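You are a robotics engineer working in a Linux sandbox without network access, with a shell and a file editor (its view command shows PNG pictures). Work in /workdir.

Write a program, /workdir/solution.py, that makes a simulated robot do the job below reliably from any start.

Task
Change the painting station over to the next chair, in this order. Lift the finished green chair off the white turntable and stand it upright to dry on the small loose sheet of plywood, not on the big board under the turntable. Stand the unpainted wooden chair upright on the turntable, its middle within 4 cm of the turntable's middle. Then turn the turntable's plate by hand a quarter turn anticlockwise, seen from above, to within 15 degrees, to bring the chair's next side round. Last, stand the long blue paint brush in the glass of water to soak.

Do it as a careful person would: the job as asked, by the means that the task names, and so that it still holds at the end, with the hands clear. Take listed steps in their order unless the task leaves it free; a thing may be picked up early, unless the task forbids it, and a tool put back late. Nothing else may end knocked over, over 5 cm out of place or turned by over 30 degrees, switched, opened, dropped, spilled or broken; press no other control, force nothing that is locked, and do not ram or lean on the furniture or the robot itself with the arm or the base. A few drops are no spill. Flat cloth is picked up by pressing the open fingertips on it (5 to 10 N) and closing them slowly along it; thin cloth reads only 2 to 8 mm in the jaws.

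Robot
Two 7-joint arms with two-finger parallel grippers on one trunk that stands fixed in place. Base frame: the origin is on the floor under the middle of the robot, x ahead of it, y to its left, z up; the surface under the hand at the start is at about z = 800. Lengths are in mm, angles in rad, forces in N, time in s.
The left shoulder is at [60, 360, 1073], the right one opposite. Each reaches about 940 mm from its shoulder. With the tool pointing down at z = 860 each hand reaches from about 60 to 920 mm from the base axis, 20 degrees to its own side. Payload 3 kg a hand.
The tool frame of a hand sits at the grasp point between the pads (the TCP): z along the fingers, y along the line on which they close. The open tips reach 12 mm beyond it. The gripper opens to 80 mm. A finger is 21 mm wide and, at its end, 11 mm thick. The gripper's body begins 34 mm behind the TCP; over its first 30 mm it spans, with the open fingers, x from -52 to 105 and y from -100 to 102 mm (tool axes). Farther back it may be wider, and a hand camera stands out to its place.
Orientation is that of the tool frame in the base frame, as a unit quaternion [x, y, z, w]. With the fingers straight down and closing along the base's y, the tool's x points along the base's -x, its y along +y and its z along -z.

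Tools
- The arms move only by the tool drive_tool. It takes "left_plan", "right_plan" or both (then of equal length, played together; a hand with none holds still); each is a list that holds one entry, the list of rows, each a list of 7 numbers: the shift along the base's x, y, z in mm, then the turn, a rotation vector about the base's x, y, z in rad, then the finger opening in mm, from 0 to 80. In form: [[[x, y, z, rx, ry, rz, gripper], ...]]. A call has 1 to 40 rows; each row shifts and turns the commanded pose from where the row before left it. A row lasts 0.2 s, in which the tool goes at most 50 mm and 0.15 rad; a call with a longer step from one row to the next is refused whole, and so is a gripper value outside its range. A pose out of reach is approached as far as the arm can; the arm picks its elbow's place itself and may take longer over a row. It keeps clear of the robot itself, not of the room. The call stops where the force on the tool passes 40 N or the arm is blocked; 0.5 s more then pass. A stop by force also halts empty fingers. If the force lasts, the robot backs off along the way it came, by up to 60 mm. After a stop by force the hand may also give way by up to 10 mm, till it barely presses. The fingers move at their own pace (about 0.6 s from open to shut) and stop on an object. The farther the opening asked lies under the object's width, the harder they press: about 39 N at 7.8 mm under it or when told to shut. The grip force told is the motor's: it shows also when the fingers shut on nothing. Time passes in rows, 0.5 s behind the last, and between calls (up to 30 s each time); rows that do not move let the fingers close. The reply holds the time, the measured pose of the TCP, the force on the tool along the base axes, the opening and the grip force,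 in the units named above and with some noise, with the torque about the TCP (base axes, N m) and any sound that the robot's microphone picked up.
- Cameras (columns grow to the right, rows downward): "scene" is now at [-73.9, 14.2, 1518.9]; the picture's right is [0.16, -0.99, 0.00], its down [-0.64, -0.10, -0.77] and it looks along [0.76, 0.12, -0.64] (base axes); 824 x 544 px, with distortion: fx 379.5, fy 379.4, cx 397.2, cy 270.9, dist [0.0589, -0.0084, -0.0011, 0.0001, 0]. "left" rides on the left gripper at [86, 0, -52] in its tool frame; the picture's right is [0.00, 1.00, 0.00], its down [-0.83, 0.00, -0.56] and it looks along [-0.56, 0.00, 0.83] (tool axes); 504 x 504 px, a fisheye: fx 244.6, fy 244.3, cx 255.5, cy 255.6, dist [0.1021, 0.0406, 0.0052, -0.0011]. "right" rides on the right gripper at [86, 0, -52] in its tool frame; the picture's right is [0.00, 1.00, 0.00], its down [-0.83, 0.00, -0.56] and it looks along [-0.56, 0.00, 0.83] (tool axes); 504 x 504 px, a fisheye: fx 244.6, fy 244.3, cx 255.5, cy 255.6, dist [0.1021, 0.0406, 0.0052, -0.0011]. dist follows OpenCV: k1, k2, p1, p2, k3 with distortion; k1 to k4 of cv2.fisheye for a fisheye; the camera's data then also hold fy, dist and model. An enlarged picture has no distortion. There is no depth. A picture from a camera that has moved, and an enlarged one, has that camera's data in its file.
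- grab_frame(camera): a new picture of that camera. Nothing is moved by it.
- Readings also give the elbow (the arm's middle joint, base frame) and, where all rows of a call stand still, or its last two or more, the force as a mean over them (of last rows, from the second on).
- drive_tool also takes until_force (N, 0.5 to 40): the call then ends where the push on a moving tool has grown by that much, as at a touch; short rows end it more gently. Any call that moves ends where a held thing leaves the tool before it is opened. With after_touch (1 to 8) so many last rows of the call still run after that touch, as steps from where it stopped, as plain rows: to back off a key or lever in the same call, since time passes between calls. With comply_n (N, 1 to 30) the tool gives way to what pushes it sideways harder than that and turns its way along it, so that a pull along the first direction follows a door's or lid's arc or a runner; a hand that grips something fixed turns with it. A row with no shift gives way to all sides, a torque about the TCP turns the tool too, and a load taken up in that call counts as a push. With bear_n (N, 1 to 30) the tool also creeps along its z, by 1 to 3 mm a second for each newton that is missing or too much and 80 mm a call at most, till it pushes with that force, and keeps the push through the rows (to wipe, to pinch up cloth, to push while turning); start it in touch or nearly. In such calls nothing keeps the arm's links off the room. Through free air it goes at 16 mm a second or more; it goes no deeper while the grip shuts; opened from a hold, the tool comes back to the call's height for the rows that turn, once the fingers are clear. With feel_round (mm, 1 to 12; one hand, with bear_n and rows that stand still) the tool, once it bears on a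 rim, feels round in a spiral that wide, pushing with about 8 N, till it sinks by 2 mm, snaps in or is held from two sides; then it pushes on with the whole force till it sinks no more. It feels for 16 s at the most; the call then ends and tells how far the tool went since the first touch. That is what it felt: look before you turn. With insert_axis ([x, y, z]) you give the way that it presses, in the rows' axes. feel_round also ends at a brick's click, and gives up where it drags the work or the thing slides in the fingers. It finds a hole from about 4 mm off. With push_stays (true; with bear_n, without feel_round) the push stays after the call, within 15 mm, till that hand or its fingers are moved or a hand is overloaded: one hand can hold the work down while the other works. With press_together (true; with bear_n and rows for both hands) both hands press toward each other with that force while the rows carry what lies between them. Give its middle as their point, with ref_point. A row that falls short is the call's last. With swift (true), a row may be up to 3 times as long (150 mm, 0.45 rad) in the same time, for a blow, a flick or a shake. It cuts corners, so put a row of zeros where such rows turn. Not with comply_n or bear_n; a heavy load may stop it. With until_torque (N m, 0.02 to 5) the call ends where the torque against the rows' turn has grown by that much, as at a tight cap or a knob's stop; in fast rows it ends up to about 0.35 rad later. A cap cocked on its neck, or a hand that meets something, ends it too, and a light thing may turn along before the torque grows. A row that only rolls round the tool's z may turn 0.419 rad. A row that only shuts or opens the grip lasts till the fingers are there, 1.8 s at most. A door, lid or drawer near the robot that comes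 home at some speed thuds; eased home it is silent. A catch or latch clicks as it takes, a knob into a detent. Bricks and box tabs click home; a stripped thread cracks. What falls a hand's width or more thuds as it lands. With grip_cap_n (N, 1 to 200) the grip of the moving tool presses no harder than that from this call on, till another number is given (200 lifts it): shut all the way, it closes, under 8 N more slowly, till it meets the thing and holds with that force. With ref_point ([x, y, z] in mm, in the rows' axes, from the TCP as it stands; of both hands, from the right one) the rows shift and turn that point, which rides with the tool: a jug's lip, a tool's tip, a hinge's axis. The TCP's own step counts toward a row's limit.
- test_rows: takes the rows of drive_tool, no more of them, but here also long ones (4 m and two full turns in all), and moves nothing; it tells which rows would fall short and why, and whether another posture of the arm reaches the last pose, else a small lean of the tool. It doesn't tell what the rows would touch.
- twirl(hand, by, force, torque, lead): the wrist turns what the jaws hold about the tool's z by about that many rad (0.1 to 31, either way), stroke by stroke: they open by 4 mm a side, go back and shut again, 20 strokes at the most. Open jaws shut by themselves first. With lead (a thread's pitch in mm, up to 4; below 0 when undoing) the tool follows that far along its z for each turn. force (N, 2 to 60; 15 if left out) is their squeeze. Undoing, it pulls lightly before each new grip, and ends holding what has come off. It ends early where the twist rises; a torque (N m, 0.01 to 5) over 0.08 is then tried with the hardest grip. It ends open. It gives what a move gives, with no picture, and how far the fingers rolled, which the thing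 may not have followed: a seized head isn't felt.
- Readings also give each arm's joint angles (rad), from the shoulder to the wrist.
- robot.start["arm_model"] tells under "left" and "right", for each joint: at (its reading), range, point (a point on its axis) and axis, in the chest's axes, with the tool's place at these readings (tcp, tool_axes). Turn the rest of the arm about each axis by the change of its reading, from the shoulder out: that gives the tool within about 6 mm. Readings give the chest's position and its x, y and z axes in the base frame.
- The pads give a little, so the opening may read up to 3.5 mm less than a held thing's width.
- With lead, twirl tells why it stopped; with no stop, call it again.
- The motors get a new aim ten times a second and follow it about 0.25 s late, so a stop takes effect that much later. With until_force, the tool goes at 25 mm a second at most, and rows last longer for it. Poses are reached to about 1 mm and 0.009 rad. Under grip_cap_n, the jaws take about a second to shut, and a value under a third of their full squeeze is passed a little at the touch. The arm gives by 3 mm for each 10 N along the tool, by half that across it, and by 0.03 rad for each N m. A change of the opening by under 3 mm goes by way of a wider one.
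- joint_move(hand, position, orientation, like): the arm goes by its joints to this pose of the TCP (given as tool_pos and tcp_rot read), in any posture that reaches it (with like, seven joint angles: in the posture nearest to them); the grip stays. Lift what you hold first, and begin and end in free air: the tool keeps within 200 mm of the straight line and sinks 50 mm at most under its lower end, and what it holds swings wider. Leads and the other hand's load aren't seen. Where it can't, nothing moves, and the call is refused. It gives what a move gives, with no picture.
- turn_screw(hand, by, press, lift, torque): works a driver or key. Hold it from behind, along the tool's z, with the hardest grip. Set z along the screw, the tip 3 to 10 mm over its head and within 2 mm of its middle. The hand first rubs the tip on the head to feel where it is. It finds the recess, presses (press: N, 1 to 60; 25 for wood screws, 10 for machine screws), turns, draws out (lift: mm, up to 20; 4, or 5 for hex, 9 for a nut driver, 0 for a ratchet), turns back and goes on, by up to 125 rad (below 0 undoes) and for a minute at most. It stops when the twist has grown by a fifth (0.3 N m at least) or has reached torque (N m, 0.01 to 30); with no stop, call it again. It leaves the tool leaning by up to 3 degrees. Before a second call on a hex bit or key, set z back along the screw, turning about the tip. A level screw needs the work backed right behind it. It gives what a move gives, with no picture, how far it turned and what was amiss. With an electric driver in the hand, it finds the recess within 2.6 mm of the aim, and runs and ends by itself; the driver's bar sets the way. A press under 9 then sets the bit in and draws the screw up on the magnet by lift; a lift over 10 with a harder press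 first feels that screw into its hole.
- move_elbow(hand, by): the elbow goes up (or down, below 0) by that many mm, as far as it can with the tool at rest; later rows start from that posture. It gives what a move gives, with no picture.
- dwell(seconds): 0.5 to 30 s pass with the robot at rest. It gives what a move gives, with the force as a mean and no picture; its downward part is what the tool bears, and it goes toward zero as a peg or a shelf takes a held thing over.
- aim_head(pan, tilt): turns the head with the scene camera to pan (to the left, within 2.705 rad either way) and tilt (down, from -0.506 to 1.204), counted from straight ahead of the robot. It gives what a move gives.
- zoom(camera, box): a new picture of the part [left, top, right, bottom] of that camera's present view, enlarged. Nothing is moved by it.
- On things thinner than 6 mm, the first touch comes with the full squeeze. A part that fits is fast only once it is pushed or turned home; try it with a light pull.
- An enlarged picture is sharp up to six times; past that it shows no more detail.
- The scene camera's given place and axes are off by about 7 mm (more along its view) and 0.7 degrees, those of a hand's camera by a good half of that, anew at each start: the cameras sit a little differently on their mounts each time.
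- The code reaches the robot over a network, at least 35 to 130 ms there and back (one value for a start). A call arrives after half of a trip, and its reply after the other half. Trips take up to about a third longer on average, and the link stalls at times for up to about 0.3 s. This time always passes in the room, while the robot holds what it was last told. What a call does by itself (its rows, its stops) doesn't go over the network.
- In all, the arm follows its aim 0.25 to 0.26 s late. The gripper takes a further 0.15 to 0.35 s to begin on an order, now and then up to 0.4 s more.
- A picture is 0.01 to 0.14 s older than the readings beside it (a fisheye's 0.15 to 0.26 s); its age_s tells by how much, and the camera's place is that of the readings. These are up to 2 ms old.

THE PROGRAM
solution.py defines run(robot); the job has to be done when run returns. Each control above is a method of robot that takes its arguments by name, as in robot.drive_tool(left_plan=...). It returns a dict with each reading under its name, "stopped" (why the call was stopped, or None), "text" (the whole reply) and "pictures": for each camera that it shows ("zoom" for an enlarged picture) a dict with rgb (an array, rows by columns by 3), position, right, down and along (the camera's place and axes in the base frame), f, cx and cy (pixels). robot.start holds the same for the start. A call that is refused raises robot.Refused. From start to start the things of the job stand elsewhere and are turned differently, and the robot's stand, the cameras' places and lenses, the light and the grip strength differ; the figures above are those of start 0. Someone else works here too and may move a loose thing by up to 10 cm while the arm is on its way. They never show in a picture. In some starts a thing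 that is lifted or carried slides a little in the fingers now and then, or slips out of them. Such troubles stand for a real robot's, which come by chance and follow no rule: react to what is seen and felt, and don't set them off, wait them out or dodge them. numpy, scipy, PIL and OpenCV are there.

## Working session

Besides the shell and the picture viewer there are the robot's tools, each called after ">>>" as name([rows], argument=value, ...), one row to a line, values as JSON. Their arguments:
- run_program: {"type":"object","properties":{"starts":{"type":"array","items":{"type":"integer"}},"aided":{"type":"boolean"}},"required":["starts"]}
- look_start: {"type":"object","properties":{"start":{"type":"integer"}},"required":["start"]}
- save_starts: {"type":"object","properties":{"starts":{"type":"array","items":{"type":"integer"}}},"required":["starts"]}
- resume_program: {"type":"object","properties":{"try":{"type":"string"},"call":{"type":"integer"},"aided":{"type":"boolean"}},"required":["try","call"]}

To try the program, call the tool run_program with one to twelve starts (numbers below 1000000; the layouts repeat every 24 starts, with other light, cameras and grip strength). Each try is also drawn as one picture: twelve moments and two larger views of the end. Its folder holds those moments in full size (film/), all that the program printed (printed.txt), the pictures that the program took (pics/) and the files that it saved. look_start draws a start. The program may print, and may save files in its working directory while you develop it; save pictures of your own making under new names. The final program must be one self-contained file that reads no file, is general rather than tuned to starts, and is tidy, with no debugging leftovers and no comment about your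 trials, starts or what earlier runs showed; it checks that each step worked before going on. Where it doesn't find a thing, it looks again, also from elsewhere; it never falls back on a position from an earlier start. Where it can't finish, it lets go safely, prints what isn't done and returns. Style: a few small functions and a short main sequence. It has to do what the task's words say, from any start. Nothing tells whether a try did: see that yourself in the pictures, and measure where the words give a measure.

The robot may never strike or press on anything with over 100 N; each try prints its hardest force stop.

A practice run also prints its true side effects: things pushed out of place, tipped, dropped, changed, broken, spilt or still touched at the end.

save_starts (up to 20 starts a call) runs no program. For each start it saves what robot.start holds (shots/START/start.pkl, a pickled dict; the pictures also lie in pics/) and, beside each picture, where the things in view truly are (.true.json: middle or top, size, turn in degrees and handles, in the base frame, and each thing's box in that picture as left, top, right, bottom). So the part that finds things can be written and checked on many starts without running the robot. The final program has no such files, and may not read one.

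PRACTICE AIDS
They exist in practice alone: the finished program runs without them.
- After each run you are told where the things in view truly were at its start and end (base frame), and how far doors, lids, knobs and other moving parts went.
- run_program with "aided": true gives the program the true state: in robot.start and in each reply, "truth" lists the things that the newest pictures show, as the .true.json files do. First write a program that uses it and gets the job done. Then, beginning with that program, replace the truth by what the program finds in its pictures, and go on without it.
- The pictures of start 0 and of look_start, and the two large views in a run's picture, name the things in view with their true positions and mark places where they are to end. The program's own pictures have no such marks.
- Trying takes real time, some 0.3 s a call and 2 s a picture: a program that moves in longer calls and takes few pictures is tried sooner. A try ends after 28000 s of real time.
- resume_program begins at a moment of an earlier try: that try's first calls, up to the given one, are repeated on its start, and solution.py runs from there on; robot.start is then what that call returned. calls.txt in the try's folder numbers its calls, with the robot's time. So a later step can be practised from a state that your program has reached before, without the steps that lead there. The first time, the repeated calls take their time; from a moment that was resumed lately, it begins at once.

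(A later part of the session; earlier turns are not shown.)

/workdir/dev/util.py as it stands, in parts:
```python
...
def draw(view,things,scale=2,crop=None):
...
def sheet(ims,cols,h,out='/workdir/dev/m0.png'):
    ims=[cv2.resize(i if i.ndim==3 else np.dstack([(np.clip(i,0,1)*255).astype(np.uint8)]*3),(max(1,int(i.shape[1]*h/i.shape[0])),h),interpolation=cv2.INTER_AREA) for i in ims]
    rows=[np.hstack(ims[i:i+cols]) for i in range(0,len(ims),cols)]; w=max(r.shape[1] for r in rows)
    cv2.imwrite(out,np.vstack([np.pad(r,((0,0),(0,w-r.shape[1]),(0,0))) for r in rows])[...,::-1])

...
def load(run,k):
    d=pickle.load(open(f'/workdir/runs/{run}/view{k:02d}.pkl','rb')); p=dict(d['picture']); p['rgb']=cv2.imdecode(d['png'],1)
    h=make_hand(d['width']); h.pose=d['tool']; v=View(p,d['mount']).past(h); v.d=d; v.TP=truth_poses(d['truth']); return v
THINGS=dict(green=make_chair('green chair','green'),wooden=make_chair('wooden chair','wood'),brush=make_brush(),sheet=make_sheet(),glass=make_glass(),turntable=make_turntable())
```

>>> run_program(starts=[0,1,2,3,5,10], aided=true)

```text
start 0: the program ran to its end; ended at 410 s after 96 calls; force stops 0; side effects: shelf chair tipped; shelf chair on the floor; picture: runs/009_start0/film.png
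truly, at the start (base frame, mm): finished model chair middle [951.0, -306.0, 965.0], turned 132.0 degrees; plywood sheet middle [440.0, 307.0, 804.0], turned -136.0 degrees; small wooden chair middle [696.0, -368.0, 885.0], turned 50.0 degrees; turntable top [974.0, -341.0, 880.0], turned -180.0 degrees; turntable plate middle [974.0, -341.0, 872.0], turned to 0.0 degrees (shut 0.0, open 90.0); blue art brush middle [390.0, -77.0, 805.0], turned 100.0 degrees; rinsing glass middle [544.0, -203.0, 846.0], turned -10.0 degrees; teach arm upper link middle [913.0, 108.0, 927.0], turned to -0.0 degrees (shut 0.0, open 60.0); teach arm fore link middle [904.0, 83.0, 890.0], turned to 0.0 degrees (shut 0.0, open 100.0); teach arm hand middle [899.0, 99.0, 838.0], turned to 0.0 degrees (shut 0.0, open 110.0); lid of the green paint middle [620.0, 295.0, 845.0], turned 180.0 degrees; lid of the blue paint middle [700.0, 295.0, 845.0], turned 180.0 degrees; teach arm swivel middle [937.0, 133.0, 884.0], turned to -0.0 degrees (shut 0.0, open -45.0); lid of the red paint middle [780.0, 295.0, 845.0], turned 180.0 degrees; pot of green paint middle [620.0, 295.0, 823.0], turned 180.0 degrees; pot of blue paint middle [700.0, 295.0, 823.0], turned 180.0 degrees
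truly, at the end (base frame, mm): finished model chair middle [331.0, 66.0, 37.0], turned 107.0 degrees; plywood sheet middle [440.0, 307.0, 804.0], turned -136.0 degrees; small wooden chair middle [696.0, -368.0, 885.0], turned 50.0 degrees; turntable top [974.0, -341.0, 880.0], turned 180.0 degrees; turntable plate middle [974.0, -341.0, 872.0], turned to -0.1 degrees (shut 0.0, open 90.0); blue art brush middle [390.0, -77.0, 805.0], turned 100.0 degrees; rinsing glass middle [544.0, -203.0, 846.0], turned -10.0 degrees; lid of the green paint middle [620.0, 295.0, 845.0], turned 180.0 degrees; pot of green paint middle [620.0, 295.0, 823.0], turned 180.0 degrees; model table middle [660.0, 525.0, 850.0], turned 172.0 degrees; lid of the blue paint middle [700.0, 295.0, 845.0], turned 180.0 degrees; pot of blue paint middle [700.0, 295.0, 823.0], turned 180.0 degrees
truly, parts that move: turntable plate turns from 0 (shut) to 90 (open) degrees: 0 at the start, -0.1 to 0 on the way, -0.1 at the end; teach arm upper link turns from 0 (shut) to 60 (open) degrees: -0 at the start, -0 to -0 on the way, -0 at the end; teach arm fore link turns from 0 (shut) to 100 (open) degrees: 0 at the start, 0 to 0 on the way, 0 at the end; teach arm hand turns from 0 (shut) to 110 (open) degrees: 0 at the start, 0 to 0 on the way, 0 at the end; teach arm swivel turns from 0 (shut) to -45 (open) degrees: -0 at the start, -0 to -0 on the way, -0 at the end
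Trying again: there is no way to set the green chair down
Gave up: the green chair was not found. Not done: stand the green chair on the plywood sheet; stand the wooden chair on the turntable; turn the plate a quarter turn; stand the brush in the glass

start 1: the program ran to its end; ended at 405 s after 160 calls; force stops 0; side effects: none; picture: runs/009_start1/film.png
truly, at the start (base frame, mm): finished model chair middle [950.0, -290.0, 965.0], turned -37.0 degrees; plywood sheet middle [334.0, 207.0, 804.0], turned -107.0 degrees; small wooden chair middle [573.0, -474.0, 885.0], turned -31.0 degrees; turntable top [923.0, -341.0, 880.0], turned 180.0 degrees; turntable plate middle [923.0, -341.0, 872.0], turned to 0.0 degrees (shut 0.0, open 90.0); blue art brush middle [326.0, -258.0, 805.0], turned 13.0 degrees; rinsing glass middle [302.0, -147.0, 846.0], turned -19.0 degrees; teach arm upper link middle [863.0, 108.0, 927.0], turned to -0.0 degrees (shut 0.0, open 60.0); teach arm fore link middle [854.0, 82.0, 890.0], turned to 0.0 degrees (shut 0.0, open 100.0); teach arm swivel middle [887.0, 132.0, 884.0], turned to -0.0 degrees (shut 0.0, open -45.0); teach arm hand middle [849.0, 98.0, 838.0], turned to 0.0 degrees (shut 0.0, open 110.0); lid of the blue paint middle [650.0, 295.0, 845.0], turned 180.0 degrees; lid of the green paint middle [570.0, 295.0, 845.0], turned 180.0 degrees; lid of the red paint middle [730.0, 295.0, 845.0], turned 180.0 degrees; pot of blue paint middle [650.0, 295.0, 823.0], turned 180.0 degrees; pot of green paint middle [570.0, 295.0, 823.0], turned 180.0 degrees
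truly, at the end (base frame, mm): finished model chair middle [337.0, 199.0, 894.0], turned 29.0 degrees; plywood sheet middle [334.0, 207.0, 804.0], turned -107.0 degrees; small wooden chair middle [928.0, -340.0, 965.0], turned 120.0 degrees; turntable top [923.0, -341.0, 880.0], turned -91.0 degrees; turntable plate middle [923.0, -341.0, 872.0], turned to 88.5 degrees (shut 0.0, open 90.0); blue art brush middle [274.0, -172.0, 901.0], turned 39.0 degrees; rinsing glass middle [302.0, -147.0, 846.0], turned -19.0 degrees
truly, parts that move: turntable plate turns from 0 (shut) to 90 (open) degrees: 0 at the start, -0.1 to 88.5 on the way, 88.5 at the end; teach arm upper link turns from 0 (shut) to 60 (open) degrees: -0 at the start, -0 to -0 on the way, -0 at the end; teach arm fore link turns from 0 (shut) to 100 (open) degrees: 0 at the start, 0 to 0 on the way, 0 at the end; teach arm swivel turns from 0 (shut) to -45 (open) degrees: -0 at the start, -0 to -0 on the way, -0 at the end; teach arm hand turns from 0 (shut) to 110 (open) degrees: 0 at the start, 0 to 0 on the way, 0 at the end; turntable knob turns from -135 (shut) to 135 (open) degrees: -0 at the start, -0 to -0 on the way, -0 at the end
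Done: stand the green chair on the plywood sheet
Trying again: the wooden chair is not where it was
Trying again: the wooden chair is not where it was
Trying again: the wooden chair is not where it was
Trying again: the wooden chair is not where it was
Done: stand the wooden chair on the turntable
Done: turn the plate a quarter turn
Done: stand the brush in the glass

start 2: the program ran to its end; ended at 370 s after 152 calls; force stops 0; side effects: none; picture: runs/009_start2/film.png
truly, at the start (base frame, mm): finished model chair middle [963.0, -377.0, 965.0], turned -54.0 degrees; plywood sheet middle [378.0, 128.0, 804.0], turned 115.0 degrees; small wooden chair middle [693.0, -425.0, 885.0], turned 73.0 degrees; turntable top [924.0, -391.0, 880.0], turned -180.0 degrees; turntable plate middle [924.0, -391.0, 872.0], turned to 0.0 degrees (shut 0.0, open 90.0); blue art brush middle [334.0, -444.0, 805.0], turned -10.0 degrees; rinsing glass middle [293.0, -330.0, 846.0], turned 142.0 degrees
truly, at the end (base frame, mm): finished model chair middle [370.0, 123.0, 894.0], turned -35.0 degrees; plywood sheet middle [378.0, 128.0, 804.0], turned 115.0 degrees; small wooden chair middle [920.0, -387.0, 965.0], turned -107.0 degrees; turntable plate middle [924.0, -391.0, 872.0], turned to 87.0 degrees (shut 0.0, open 90.0); blue art brush middle [257.0, -339.0, 901.0], turned 15.0 degrees; rinsing glass middle [293.0, -330.0, 846.0], turned 142.0 degrees
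truly, parts that move: turntable plate turns from 0 (shut) to 90 (open) degrees: 0 at the start, -0.1 to 87 on the way, 87 at the end; teach arm fore link turns from 0 (shut) to 100 (open) degrees: 0 at the start, 0 to 0 on the way, 0 at the end; teach arm upper link turns from 0 (shut) to 60 (open) degrees: -0 at the start, -0 to -0 on the way, -0 at the end; teach arm hand turns from 0 (shut) to 110 (open) degrees: 0 at the start, 0 to 0 on the way, 0 at the end; teach arm swivel turns from 0 (shut) to -45 (open) degrees: -0 at the start, -0 to -0 on the way, -0 at the end; turntable knob turns from -135 (shut) to 135 (open) degrees: -0 at the start, -0 to -0 on the way, -0 at the end; yellow play button slides from 0 (shut) to 1 (open) mm: -0 at the start, -0 to -0 on the way, -0 at the end; power switch turns from 0 (shut) to 28 (open) degrees: 0 at the start, 0 to 0 on the way, 0 at the end
Done: stand the green chair on the plywood sheet
Done: stand the wooden chair on the turntable
Done: turn the plate a quarter turn
Trying again: the hand was stopped: stopped in row 8 (right hand): the held thing left the tool; the commanded pose is now the measured one
Done: stand the brush in the glass

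start 3: the program ran to its end; ended at 452 s after 189 calls; force stops 0; side effects: none; picture: runs/009_start3/film.png
truly, at the start (base frame, mm): finished model chair middle [944.0, -265.0, 965.0], turned -18.0 degrees; plywood sheet middle [434.0, 94.0, 804.0], turned -22.0 degrees; small wooden chair middle [625.0, -431.0, 885.0], turned -112.0 degrees; turntable top [974.0, -341.0, 880.0], turned -180.0 degrees; turntable plate middle [974.0, -341.0, 872.0], turned to 0.0 degrees (shut 0.0, open 90.0); blue art brush middle [340.0, -281.0, 805.0], turned -55.0 degrees; rinsing glass middle [422.0, -104.0, 846.0], turned -120.0 degrees; lid of the green paint middle [620.0, 295.0, 845.0], turned 180.0 degrees; pot of green paint middle [620.0, 295.0, 823.0], turned 180.0 degrees; lid of the blue paint middle [700.0, 295.0, 845.0], turned 180.0 degrees; pot of blue paint middle [700.0, 295.0, 823.0], turned 180.0 degrees; teach arm upper link middle [913.0, 108.0, 927.0], turned to -0.0 degrees (shut 0.0, open 60.0); teach arm fore link middle [904.0, 83.0, 890.0], turned to 0.0 degrees (shut 0.0, open 100.0); lid of the red paint middle [780.0, 295.0, 845.0], turned 180.0 degrees
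truly, at the end (base frame, mm): finished model chair middle [428.0, 88.0, 894.0], turned -38.0 degrees; plywood sheet middle [434.0, 94.0, 804.0], turned -23.0 degrees; small wooden chair middle [973.0, -341.0, 965.0], turned 42.0 degrees; turntable top [974.0, -341.0, 880.0], turned -90.0 degrees; turntable plate middle [974.0, -341.0, 872.0], turned to 90.3 degrees (shut 0.0, open 90.0); blue art brush middle [385.0, -107.0, 901.0], turned 3.0 degrees; rinsing glass middle [422.0, -104.0, 846.0], turned -120.0 degrees; teach arm fore link middle [904.0, 83.0, 890.0], turned to 0.0 degrees (shut 0.0, open 100.0); teach arm upper link middle [913.0, 108.0, 927.0], turned to -0.0 degrees (shut 0.0, open 60.0); teach arm hand middle [899.0, 99.0, 838.0], turned to 0.0 degrees (shut 0.0, open 110.0)
truly, parts that move: turntable plate turns from 0 (shut) to 90 (open) degrees: 0 at the start, -0.1 to 90.3 on the way, 90.3 at the end; teach arm upper link turns from 0 (shut) to 60 (open) degrees: -0 at the start, -0 to -0 on the way, -0 at the end; teach arm fore link turns from 0 (shut) to 100 (open) degrees: 0 at the start, 0 to 0 on the way, 0 at the end; teach arm hand turns from 0 (shut) to 110 (open) degrees: 0 at the start, 0 to 0 on the way, 0 at the end; teach arm swivel turns from 0 (shut) to -45 (open) degrees: -0 at the start, -0 to -0 on the way, -0 at the end; turntable knob turns from -135 (shut) to 135 (open) degrees: -0 at the start, -0 to -0 on the way, -0 at the end; yellow play button slides from 0 (shut) to 1 (open) mm: -0 at the start, -0 to -0 on the way, -0 at the end
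Done: stand the green chair on the plywood sheet
Done: stand the wooden chair on the turntable
Done: turn the plate a quarter turn
Trying again: the hand was stopped on its way down: stopped in row 25 (right hand): the force on the tool changed by as much as was asked; the commanded pose now lies on the row's line, as far along as the tool got
Trying again: the hand was stopped on its way down: stopped in row 37 (right hand): the force on the tool changed by as much as was asked; the commanded pose now lies on the row's line, as far along as the tool got
Trying again: the jaws closed to 0 mm, not on the brush
Done: stand the brush in the glass

start 5: the program ran to its end; ended at 452 s after 154 calls; force stops 0; side effects: none; picture: runs/009_start5/film.png
truly, at the start (base frame, mm): finished model chair middle [993.0, -361.0, 965.0], turned -79.0 degrees; plywood sheet middle [475.0, 21.0, 804.0], turned -23.0 degrees; small wooden chair middle [611.0, -523.0, 885.0], turned 145.0 degrees; turntable top [923.0, -391.0, 880.0], turned 180.0 degrees; turntable plate middle [923.0, -391.0, 872.0], turned to 0.0 degrees (shut 0.0, open 90.0); blue art brush middle [416.0, -476.0, 805.0], turned 127.0 degrees; rinsing glass middle [502.0, -245.0, 846.0], turned -108.0 degrees; teach arm upper link middle [863.0, 58.0, 927.0], turned to -0.0 degrees (shut 0.0, open 60.0); teach arm fore link middle [854.0, 32.0, 890.0], turned to 0.0 degrees (shut 0.0, open 100.0); lid of the green paint middle [570.0, 245.0, 845.0], turned 180.0 degrees; lid of the blue paint middle [650.0, 245.0, 845.0], turned 180.0 degrees; teach arm hand middle [849.0, 48.0, 838.0], turned to 0.0 degrees (shut 0.0, open 110.0); pot of green paint middle [570.0, 245.0, 823.0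], turned 180.0 degrees; teach arm swivel middle [887.0, 82.0, 884.0], turned to -0.0 degrees (shut 0.0, open -45.0); pot of blue paint middle [650.0, 245.0, 823.0], turned 180.0 degrees; lid of the red paint middle [730.0, 245.0, 845.0], turned 180.0 degrees
truly, at the end (base frame, mm): finished model chair middle [476.0, 28.0, 894.0], turned -142.0 degrees; plywood sheet middle [475.0, 21.0, 804.0], turned -23.0 degrees; small wooden chair middle [923.0, -395.0, 965.0], turned -171.0 degrees; turntable top [923.0, -391.0, 880.0], turned -95.0 degrees; turntable plate middle [923.0, -391.0, 872.0], turned to 85.4 degrees (shut 0.0, open 90.0); blue art brush middle [416.0, -476.0, 805.0], turned 127.0 degrees; rinsing glass middle [502.0, -245.0, 846.0], turned -108.0 degrees
truly, parts that move: turntable plate turns from 0 (shut) to 90 (open) degrees: 0 at the start, -1.3 to 86.2 on the way, 85.4 at the end; teach arm upper link turns from 0 (shut) to 60 (open) degrees: -0 at the start, -0 to -0 on the way, -0 at the end; teach arm fore link turns from 0 (shut) to 100 (open) degrees: 0 at the start, 0 to 0 on the way, 0 at the end; teach arm hand turns from 0 (shut) to 110 (open) degrees: 0 at the start, 0 to 0 on the way, 0 at the end; teach arm swivel turns from 0 (shut) to -45 (open) degrees: -0 at the start, -0 to -0 on the way, -0 at the end; turntable knob turns from -135 (shut) to 135 (open) degrees: -0 at the start, -0 to -0 on the way, -0 at the end; yellow play button slides from 0 (shut) to 1 (open) mm: -0 at the start, -0 to -0 on the way, -0 at the end; power switch turns from 0 (shut) to 28 (open) degrees: 0 at the start, 0 to 0 on the way, 0 at the end
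Done: stand the green chair on the plywood sheet
Trying again: the hand was stopped: stopped in row 11 (right hand): the held thing left the tool; the commanded pose is now the measured one
Done: stand the wooden chair on the turntable
Gave up: the plate did not turn as far as it should. Not done: turn the plate a quarter turn; stand the brush in the glass

start 10: the program ran to its end; ended at 266 s after 105 calls; force stops 0; side effects: none; picture: runs/009_start10/film.png
truly, at the start (base frame, mm): finished model chair middle [579.0, -1119.0, 965.0], turned -101.0 degrees; plywood sheet middle [540.0, -460.0, 804.0], turned -141.0 degrees; small wooden chair middle [297.0, -944.0, 885.0], turned 49.0 degrees; turntable top [518.0, -1071.0, 880.0], turned 135.0 degrees; turntable plate middle [518.0, -1071.0, 872.0], turned to 0.0 degrees (shut 0.0, open 90.0); blue art brush middle [135.0, -671.0, 805.0], turned 108.0 degrees; rinsing glass middle [320.0, -634.0, 846.0], turned -164.0 degrees
truly, at the end (base frame, mm): finished model chair middle [534.0, -455.0, 894.0], turned -142.0 degrees; plywood sheet middle [540.0, -460.0, 804.0], turned -141.0 degrees; blue art brush middle [335.0, -600.0, 901.0], turned -118.0 degrees; rinsing glass middle [320.0, -634.0, 846.0], turned -164.0 degrees
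truly, parts that move: turntable plate turns from 0 (shut) to 90 (open) degrees: 0 at the start, -0.1 to 87.4 on the way, 87.2 at the end; teach arm upper link turns from 0 (shut) to 60 (open) degrees: -0 at the start, -0 to -0 on the way, -0 at the end; teach arm fore link turns from 0 (shut) to 100 (open) degrees: 0 at the start, 0 to 0 on the way, 0 at the end; teach arm hand turns from 0 (shut) to 110 (open) degrees: 0 at the start, 0 to 0 on the way, 0 at the end; teach arm swivel turns from 0 (shut) to -45 (open) degrees: -0 at the start, -0 to -0 on the way, -0 at the end
Done: stand the green chair on the plywood sheet
Done: stand the wooden chair on the turntable
Done: turn the plate a quarter turn
Done: stand the brush in the glass
```

```bash
cd /workdir; cat > dev/lg.sh <<'E'
# usage: lg.sh run [from-line to-line]  : all lines
sed -n "${2:-1},${3:-9999}p" /workdir/runs/$1/log.txt | sed -E 's/ +/ /g; s/\[ /[/g; s/stopped in row/row/; s/\(right hand\)//; s/the force on the tool changed by as much.*/FORCE/; s/np.int64//; s/array//' | cut -c1-${W:-200}
E
sh dev/lg.sh 009_start0 | grep -v 'joint' | head -60
```

```text
[5] #2 VIEW 0 q [-0.12, -0.42, -0.01, 2.42, -0.0, 1.14, -0.13]
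[8] wall [60. -527.1 800. ] -0.0 mount [-1.2 -1.3 -2.8]
[10] #3 drive l t 3.9 [657.6 38.2 1200.1] F [-0.7 0.5 -1.2] w 79.9 
[22] #8 VIEW 1 q [0.1, 0.14, -0.01, 1.89, -0.01, 0.99, 0.1]
[23] search turntable inf 0.82 [973.6 -342.4 800. ] yaw -0.0 tilt 0.0 TRUE [974.0, -341.0, 880.0] yaw -180.0 tilt None
[28] search glass inf 0.99 [545.1 -205.2 800. ] yaw 0.0 tilt 0.0 TRUE [544.0, -203.0, 846.0] yaw -10.0 tilt 0
[33] search green chair inf 0.93 [952.4 -308. 965. ] yaw 131.8 tilt 0.0 TRUE [951.0, -306.0, 965.0] yaw 132.0 tilt 0
[42] search wooden chair inf 0.81 [696.4 -369.4 885. ] yaw 48.8 tilt 0.0 TRUE [696.0, -368.0, 885.0] yaw 50.0 tilt 0
[58] #11 VIEW 2 q [-0.02, 0.09, -0.02, 1.82, 0.2, 1.79, -0.67]
[64] search glass inf 1.18 [544.2 -205. 800. ] yaw 0.0 tilt 0.0 TRUE [544.0, -203.0, 846.0] yaw -10.0 tilt 0
[66] search brush inf 0.75 [390.4 -74.4 804.3] yaw 100.2 tilt 0.0 TRUE [390.0, -77.0, 805.0] yaw 100.0 tilt 0
[71] search wooden chair inf 0.64 [697.6 -369.1 885. ] yaw 49.1 tilt 0.0 TRUE [696.0, -368.0, 885.0] yaw 50.0 tilt 0
[87] #14 VIEW 3 q [0.63, 0.05, 0.21, 1.98, 0.13, 1.08, -1.31]
[94] search plywood sheet inf 0.76 [437.7 308.8 800. ] yaw -136.0 tilt 0.0 TRUE [440.0, 307.0, 804.0] yaw -136.0 tilt 0
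[114] search brush inf 0.82 [389.6 -76.6 804.3] yaw 100.8 tilt 0.0 TRUE [390.0, -77.0, 805.0] yaw 100.0 tilt 0
[119] PLAN green chair to plywood sheet ((24), 67, ([0., 29., 63.]), 'z', [0.37, 0.33, -0.87])
[137] #18 VIEW 4 q [-0.07, 0.87, 0.03, 0.83, 0.39, 1.09, -0.91]
[137] track green chair True 0.87 [950.3 -307.2 965. ] yaw 131.3 tilt 0.0 TRUE [951.0, -306.0, 965.0] yaw 132.0 tilt 0
[139] #19 drive r t 60.2 [902.8 -349.7 1003.7] F [0.8 0.5 -0.3] w 80.0 
[143] #21 VIEW 5 q [-0.07, 0.88, 0.05, 1.03, 0.42, 0.88, -0.99]
[143] track green chair True 0.71 [950. -306.4 965. ] yaw 131.2 tilt 0.0 TRUE [951.0, -306.0, 965.0] yaw 132.0 tilt 0
[148] #22 drive r t 66.2 [927.3 -323.9 943.1] F [1. -0.1 0.5] w 80.0 {'until_force': 3} 
[152] #23 drive r t 68.4 [928. -324.1 942.4] F [0.5 0. 0.3] w 68.7 
[152] pick ok
[155] #24 drive r t 70.3 [927.6 -322.8 972.4] F [-0.4 0.6 -0.2] w 68.7 
[167] #25 drive r t 77.3 [450.9 290. 930.3] F [0.7 -0.5 -0.8] w 68.7 
[173] #27 VIEW 6 q [0.54, 0.86, 0.56, 1.35, 0.14, 0.94, -1.51]
[174] hold green chair shift 3.9 [431.5 308.3 953.6] yaw -135.3 tilt 0.9 TRUE [431.0, 312.0, 953.0] yaw -136.0 tilt 0 assumed [431.9 311. 953. ] yaw -136.0 tilt 0.2 
[175] track plywood sheet False 0.63 [437.7 308.8 800. ] yaw -136.0 tilt 0.0 TRUE [440.0, 307.0, 804.0] yaw -136.0 tilt 0
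[182] #28 drive r t 82.7 [450.8 291.2 960.7] F [-0.1 -0.4 -0.3] w 68.7 
[185] #29 drive r t 83.7 [452.4 294.8 930.6] F [-0.7 0.5 -0.5] w 68.7 
[190] #31 VIEW 7 q [0.57, 0.85, 0.52, 1.33, 0.15, 0.93, -1.5]
[191] hold green chair shift 1.4 [432.4 313.3 953. ] yaw -136.2 tilt 0.1 TRUE [433.0, 316.0, 952.0] yaw -136.0 tilt 1 assumed [433.3 313. 953.4] yaw -135.8 tilt 0.1 
[192] track plywood sheet False 0.50 [437.7 308.8 800. ] yaw -136.0 tilt 0.0 TRUE [440.0, 307.0, 804.0] yaw -136.0 tilt 0
[201] #32 drive r t 89.5 [453.6 294. 961.7] F [-0.7 -0.5 -1.1] w 68.7 
[205] #33 drive r t 91.1 [382. 224.6 931.1] F [-0.7 -0.7 0.2] w 68.7 
[210] #35 VIEW 8 q [0.42, 0.57, 0.62, 1.84, 0.27, 0.72, -1.58]
[212] hold green chair shift 1.3 [361.3 244. 953.6] yaw -136.6 tilt 0.5 TRUE [362.0, 247.0, 953.0] yaw -136.0 tilt 1 assumed [361.7 243.6 953.7] yaw -136.2 tilt 0.1 
[213] track plywood sheet False 0.63 [437.7 308.8 800. ] yaw -136.0 tilt 0.0 TRUE [440.0, 307.0, 804.0] yaw -136.0 tilt 0
[224] #36 drive r t 97.3 [382.9 224.6 961.4] F [0.8 0.2 -0.6] w 68.7 
[230] #37 drive r t 99.1 [519.3 219. 931.9] F [1. 0.4 -0.9] w 68.7 
[235] #39 VIEW 9 q [0.41, 0.74, 0.51, 1.54, 0.23, 0.79, -1.45]
[236] hold green chair shift 0.6 [504. 242.4 954.4] yaw -150.8 tilt 0.3 TRUE [505.0, 245.0, 954.0] yaw -151.0 tilt 0 assumed [504.1 242.3 954.2] yaw -150.9 tilt 0.1 
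[237] track plywood sheet False 0.40 [437.7 308.8 800. ] yaw -136.0 tilt 0.0 TRUE [440.0, 307.0, 804.0] yaw -136.0 tilt 0
[246] #40 drive r t 104.8 [518.7 218.4 961.4] F [-0.4 -0.1 -1.6] w 68.7 
[252] #41 drive r t 106.9 [510.7 356.5 930.9] F [-0.7 0.2 -0.4] w 68.7 
[257] #43 VIEW 10 q [0.8, 0.96, 0.27, 1.14, 0.13, 0.63, -0.73]
[259] hold green chair shift 1.0 [509.8 384.9 953.7] yaw 178.9 tilt 0.3 TRUE [512.0, 386.0, 953.0] yaw 179.0 tilt 0 assumed [509.3 384.8 954. ] yaw 179.2 tilt 0.2 
[260] track plywood sheet False 0.55 [437.7 308.8 800. ] yaw -136.0 tilt 0.0 TRUE [440.0, 307.0, 804.0] yaw -136.0 tilt 0
[270] #44 drive r t 113.2 [510.7 356.3 961.6] F [0.1 -0.4 -0.8] w 68.7 
[275] #45 drive r t 115.0 [375.5 359.7 932.2] F [0.7 -0.3 -0.8] w 68.7 
[280] #47 VIEW 11 q [0.81, 0.76, 0.39, 1.51, 0.18, 0.53, -0.91]
[282] hold green chair shift 0.7 [367. 386.8 954.6] yaw -165.7 tilt 0.4 TRUE [369.0, 389.0, 954.0] yaw -166.0 tilt 0 assumed [367.2 386.6 954.8] yaw -165.9 tilt 0.2 
[283] track plywood sheet False 0.64 [437.7 308.8 800. ] yaw -136.0 tilt 0.0 TRUE [440.0, 307.0, 804.0] yaw -136.0 tilt 0
[283] put RAISED Failed('there is no way to set the green chair down')
[283] SAY Trying again: there is no way to set the green chair down
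[292] #48 drive r t 121.2 [376.5 358.9 961.7] F [-0.1 0.7 -0.6] w 68.7 
[300] #49 drive r t 124.6 [410.6 57. 949.5] F [-0.3 -0.5 -0.1] w 0.0 row 14 : the held thing left the tool; the commanded pose is now the measured one 
[300] put RAISED Failed('the hand was stopped: row 14 : the held thing left the tool; the commanded pose is now the measured one')
[302] #50 drive r t 126.2 [409.6 59. 1093.3] F [0.7 0.6 0.7] w 0.0 
```

View /workdir/runs/009_start0/film.png

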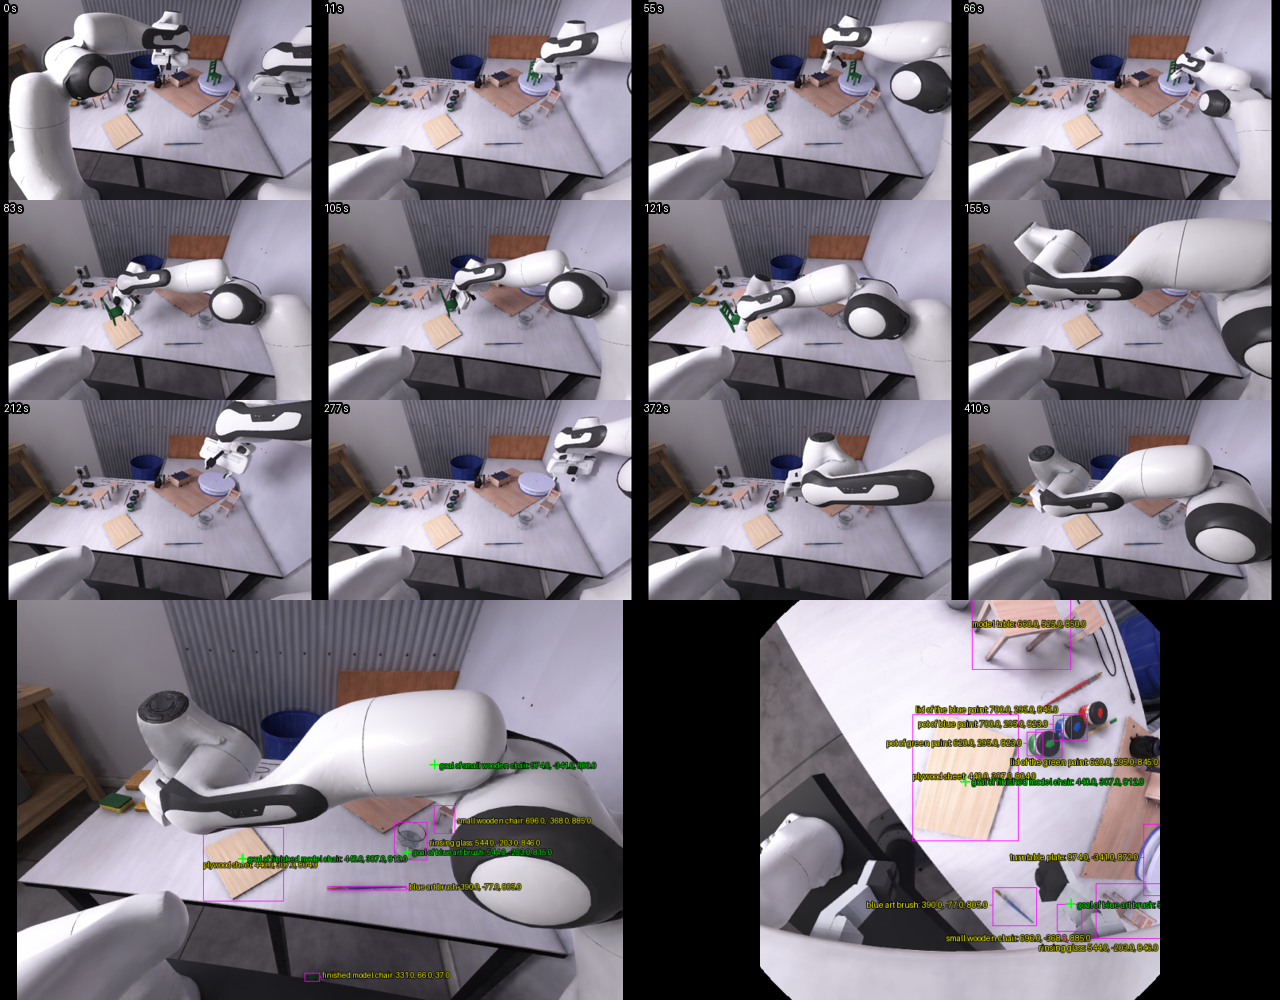

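```bash
cd /workdir/dev; cat > show.py <<'E'
from util import *
# show.py run k,k,k [thing]  : views with the believed pose (next view's record) drawn, mask darkened
run=sys.argv[1]; ims=[]
for k in map(int,sys.argv[2].split(',')):
    v=load(run,k); th=[]
    for n in sys.argv[3].split(',') if len(sys.argv)>3 else []:
        if n in v.TP: th.append((THINGS[n],v.TP[n]))
    im=draw(v,th,1); cv2.putText(im,str(k),(5,20),0,.7,(255,255,0),2); ims.append(im)
sheet(ims,3,504)
E
python3 show.py 009_start0 3,6,7,8,9,11; cd ..; sh dev/lg.sh 009_start1 | grep -v ' #[0-9]* \(joint\|drive\)' | sed -n '14,60p'
```

```text
[173] #18 VIEW 4 q [0.17, 0.63, -0.06, 1.26, -0.31, 0.78, -2.15]
[173] track green chair True 0.70 [950.8 -291. 965. ] yaw -37.3 tilt 0.0 TRUE [950.0, -290.0, 965.0] yaw -37.0 tilt 0
[179] #21 VIEW 5 q [0.16, 0.63, -0.06, 1.27, -0.31, 0.78, -2.16]
[180] track green chair True 0.69 [950.6 -291.1 965. ] yaw -37.3 tilt 0.0 TRUE [950.0, -290.0, 965.0] yaw -37.0 tilt 0
[191] pick ok
[213] #27 VIEW 6 q [0.6, 0.01, 0.46, 2.36, -0.6, 0.3, -1.98]
[214] hold green chair shift 2.8 [336.3 201.2 955.2] yaw 26.9 tilt 0.7 TRUE [336.0, 201.0, 955.0] yaw 28.0 tilt 1 assumed [336.7 202.9 955. ] yaw 27.4 tilt 0.3 
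[214] track plywood sheet True 0.89 [334.7 205.7 800. ] yaw 72.7 tilt 0.0 TRUE [334.0, 207.0, 804.0] yaw -107.0 tilt 0
[243] put ok
[256] #37 VIEW 7 q [0.82, 0.18, 0.14, 1.65, 0.11, 1.33, -1.69]
[258] search green chair 150 0.75 [336.4 200. 894. ] yaw 28.8 tilt 0.0 TRUE [337.0, 199.0, 894.0] yaw 29.0 tilt 0
[258] track plywood sheet True 0.91 [333.2 206.9 800. ] yaw 72.6 tilt 0.0 TRUE [334.0, 207.0, 804.0] yaw -107.0 tilt 0
[258] SAY Done: stand the green chair on the plywood sheet
[259] PLAN wooden chair to turntable ((45), 67, ([0., 29., 63.]), 'z', [-0.47, -0.73, -0.5])
[277] #41 VIEW 8 q [0.3, 0.46, -0.13, 1.49, -0.7, 1.93, -0.83]
[280] track brush True 0.66 [318.1 -262.2 804.3] yaw 14.8 tilt 0.0 TRUE [326.0, -258.0, 805.0] yaw 13.0 tilt 0
[280] track wooden chair True 0.86 [573.3 -475.2 885. ] yaw -33.1 tilt 0.0 TRUE [573.0, -474.0, 885.0] yaw -31.0 tilt 0
[294] #44 VIEW 9 q [0.23, 0.71, -0.07, 1.58, -0.65, 1.67, -0.6]
[296] track wooden chair False 0.54 [573.3 -475.2 885. ] yaw -33.1 tilt 0.0 TRUE [573.0, -474.0, 885.0] yaw -31.0 tilt 0
[296] pick RAISED Failed('the wooden chair is not where it was')
[296] SAY Trying again: the wooden chair is not where it was
[311] #48 VIEW 10 q [0.28, 0.51, -0.03, 1.36, -0.58, 1.88, -0.8]
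[313] search wooden chair 150 0.86 [574.1 -474.9 885. ] yaw -32.7 tilt 0.0 TRUE [573.0, -474.0, 885.0] yaw -31.0 tilt 0
[313] track brush True 0.92 [324.6 -261.6 804.3] yaw 13.5 tilt 0.0 TRUE [326.0, -258.0, 805.0] yaw 13.0 tilt 0
[315] PLAN wooden chair to turntable ((35), 67, ([0., 29., 63.]), 'z', [-0.38, -0.59, -0.71])
[328] #51 VIEW 11 q [0.18, 0.32, -0.06, 1.65, -0.56, 1.71, -0.81]
[328] track brush True 0.94 [325.3 -261.8 804.3] yaw 13.7 tilt 0.0 TRUE [326.0, -258.0, 805.0] yaw 13.0 tilt 0
[329] track wooden chair True 0.84 [573.6 -474.8 885. ] yaw -33.0 tilt 0.0 TRUE [573.0, -474.0, 885.0] yaw -31.0 tilt 0
[338] #54 VIEW 12 q [0.16, 0.52, -0.06, 1.8, -0.56, 1.4, -0.64]
[339] track wooden chair False 0.45 [573.6 -474.8 885. ] yaw -33.0 tilt 0.0 TRUE [573.0, -474.0, 885.0] yaw -31.0 tilt 0
[339] pick RAISED Failed('the wooden chair is not where it was')
[339] SAY Trying again: the wooden chair is not where it was
[352] #58 VIEW 13 q [0.28, 0.52, -0.02, 1.35, -0.58, 1.89, -0.8]
[354] search wooden chair 150 0.85 [573.3 -475.3 885. ] yaw -33.4 tilt 0.0 TRUE [573.0, -474.0, 885.0] yaw -31.0 tilt 0
[355] track brush True 0.92 [323.2 -262. 804.3] yaw 13.6 tilt 0.0 TRUE [326.0, -258.0, 805.0] yaw 13.0 tilt 0
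[356] PLAN wooden chair to turntable ((45), 67, ([0., 29., 63.]), 'z', [-0.48, -0.72, -0.5])
[367] #61 VIEW 14 q [0.26, 0.47, -0.08, 1.48, -0.7, 1.95, -0.81]
[368] track brush True 0.78 [320. -261.9 804.3] yaw 14.7 tilt 0.0 TRUE [326.0, -258.0, 805.0] yaw 13.0 tilt 0
[368] track wooden chair True 0.87 [573.1 -475.6 885. ] yaw -33.2 tilt 0.0 TRUE [573.0, -474.0, 885.0] yaw -31.0 tilt 0
[377] #64 VIEW 15 q [0.22, 0.7, -0.06, 1.6, -0.65, 1.66, -0.6]
[378] track wooden chair False 0.55 [573.1 -475.6 885. ] yaw -33.2 tilt 0.0 TRUE [573.0, -474.0, 885.0] yaw -31.0 tilt 0
[378] pick RAISED Failed('the wooden chair is not where it was')
[378] SAY Trying again: the wooden chair is not where it was
[389] #68 VIEW 16 q [0.28, 0.52, -0.02, 1.35, -0.58, 1.88, -0.8]
[390] search wooden chair 150 0.87 [573.9 -474.5 885. ] yaw -32.8 tilt 0.0 TRUE [573.0, -474.0, 885.0] yaw -31.0 tilt 0
[391] track brush True 0.91 [326.6 -260.9 804.3] yaw 13.7 tilt 0.0 TRUE [326.0, -258.0, 805.0] yaw 13.0 tilt 0
[392] PLAN wooden chair to turntable ((35), 67, ([0., 29., 63.]), 'z', [-0.38, -0.59, -0.71])
```

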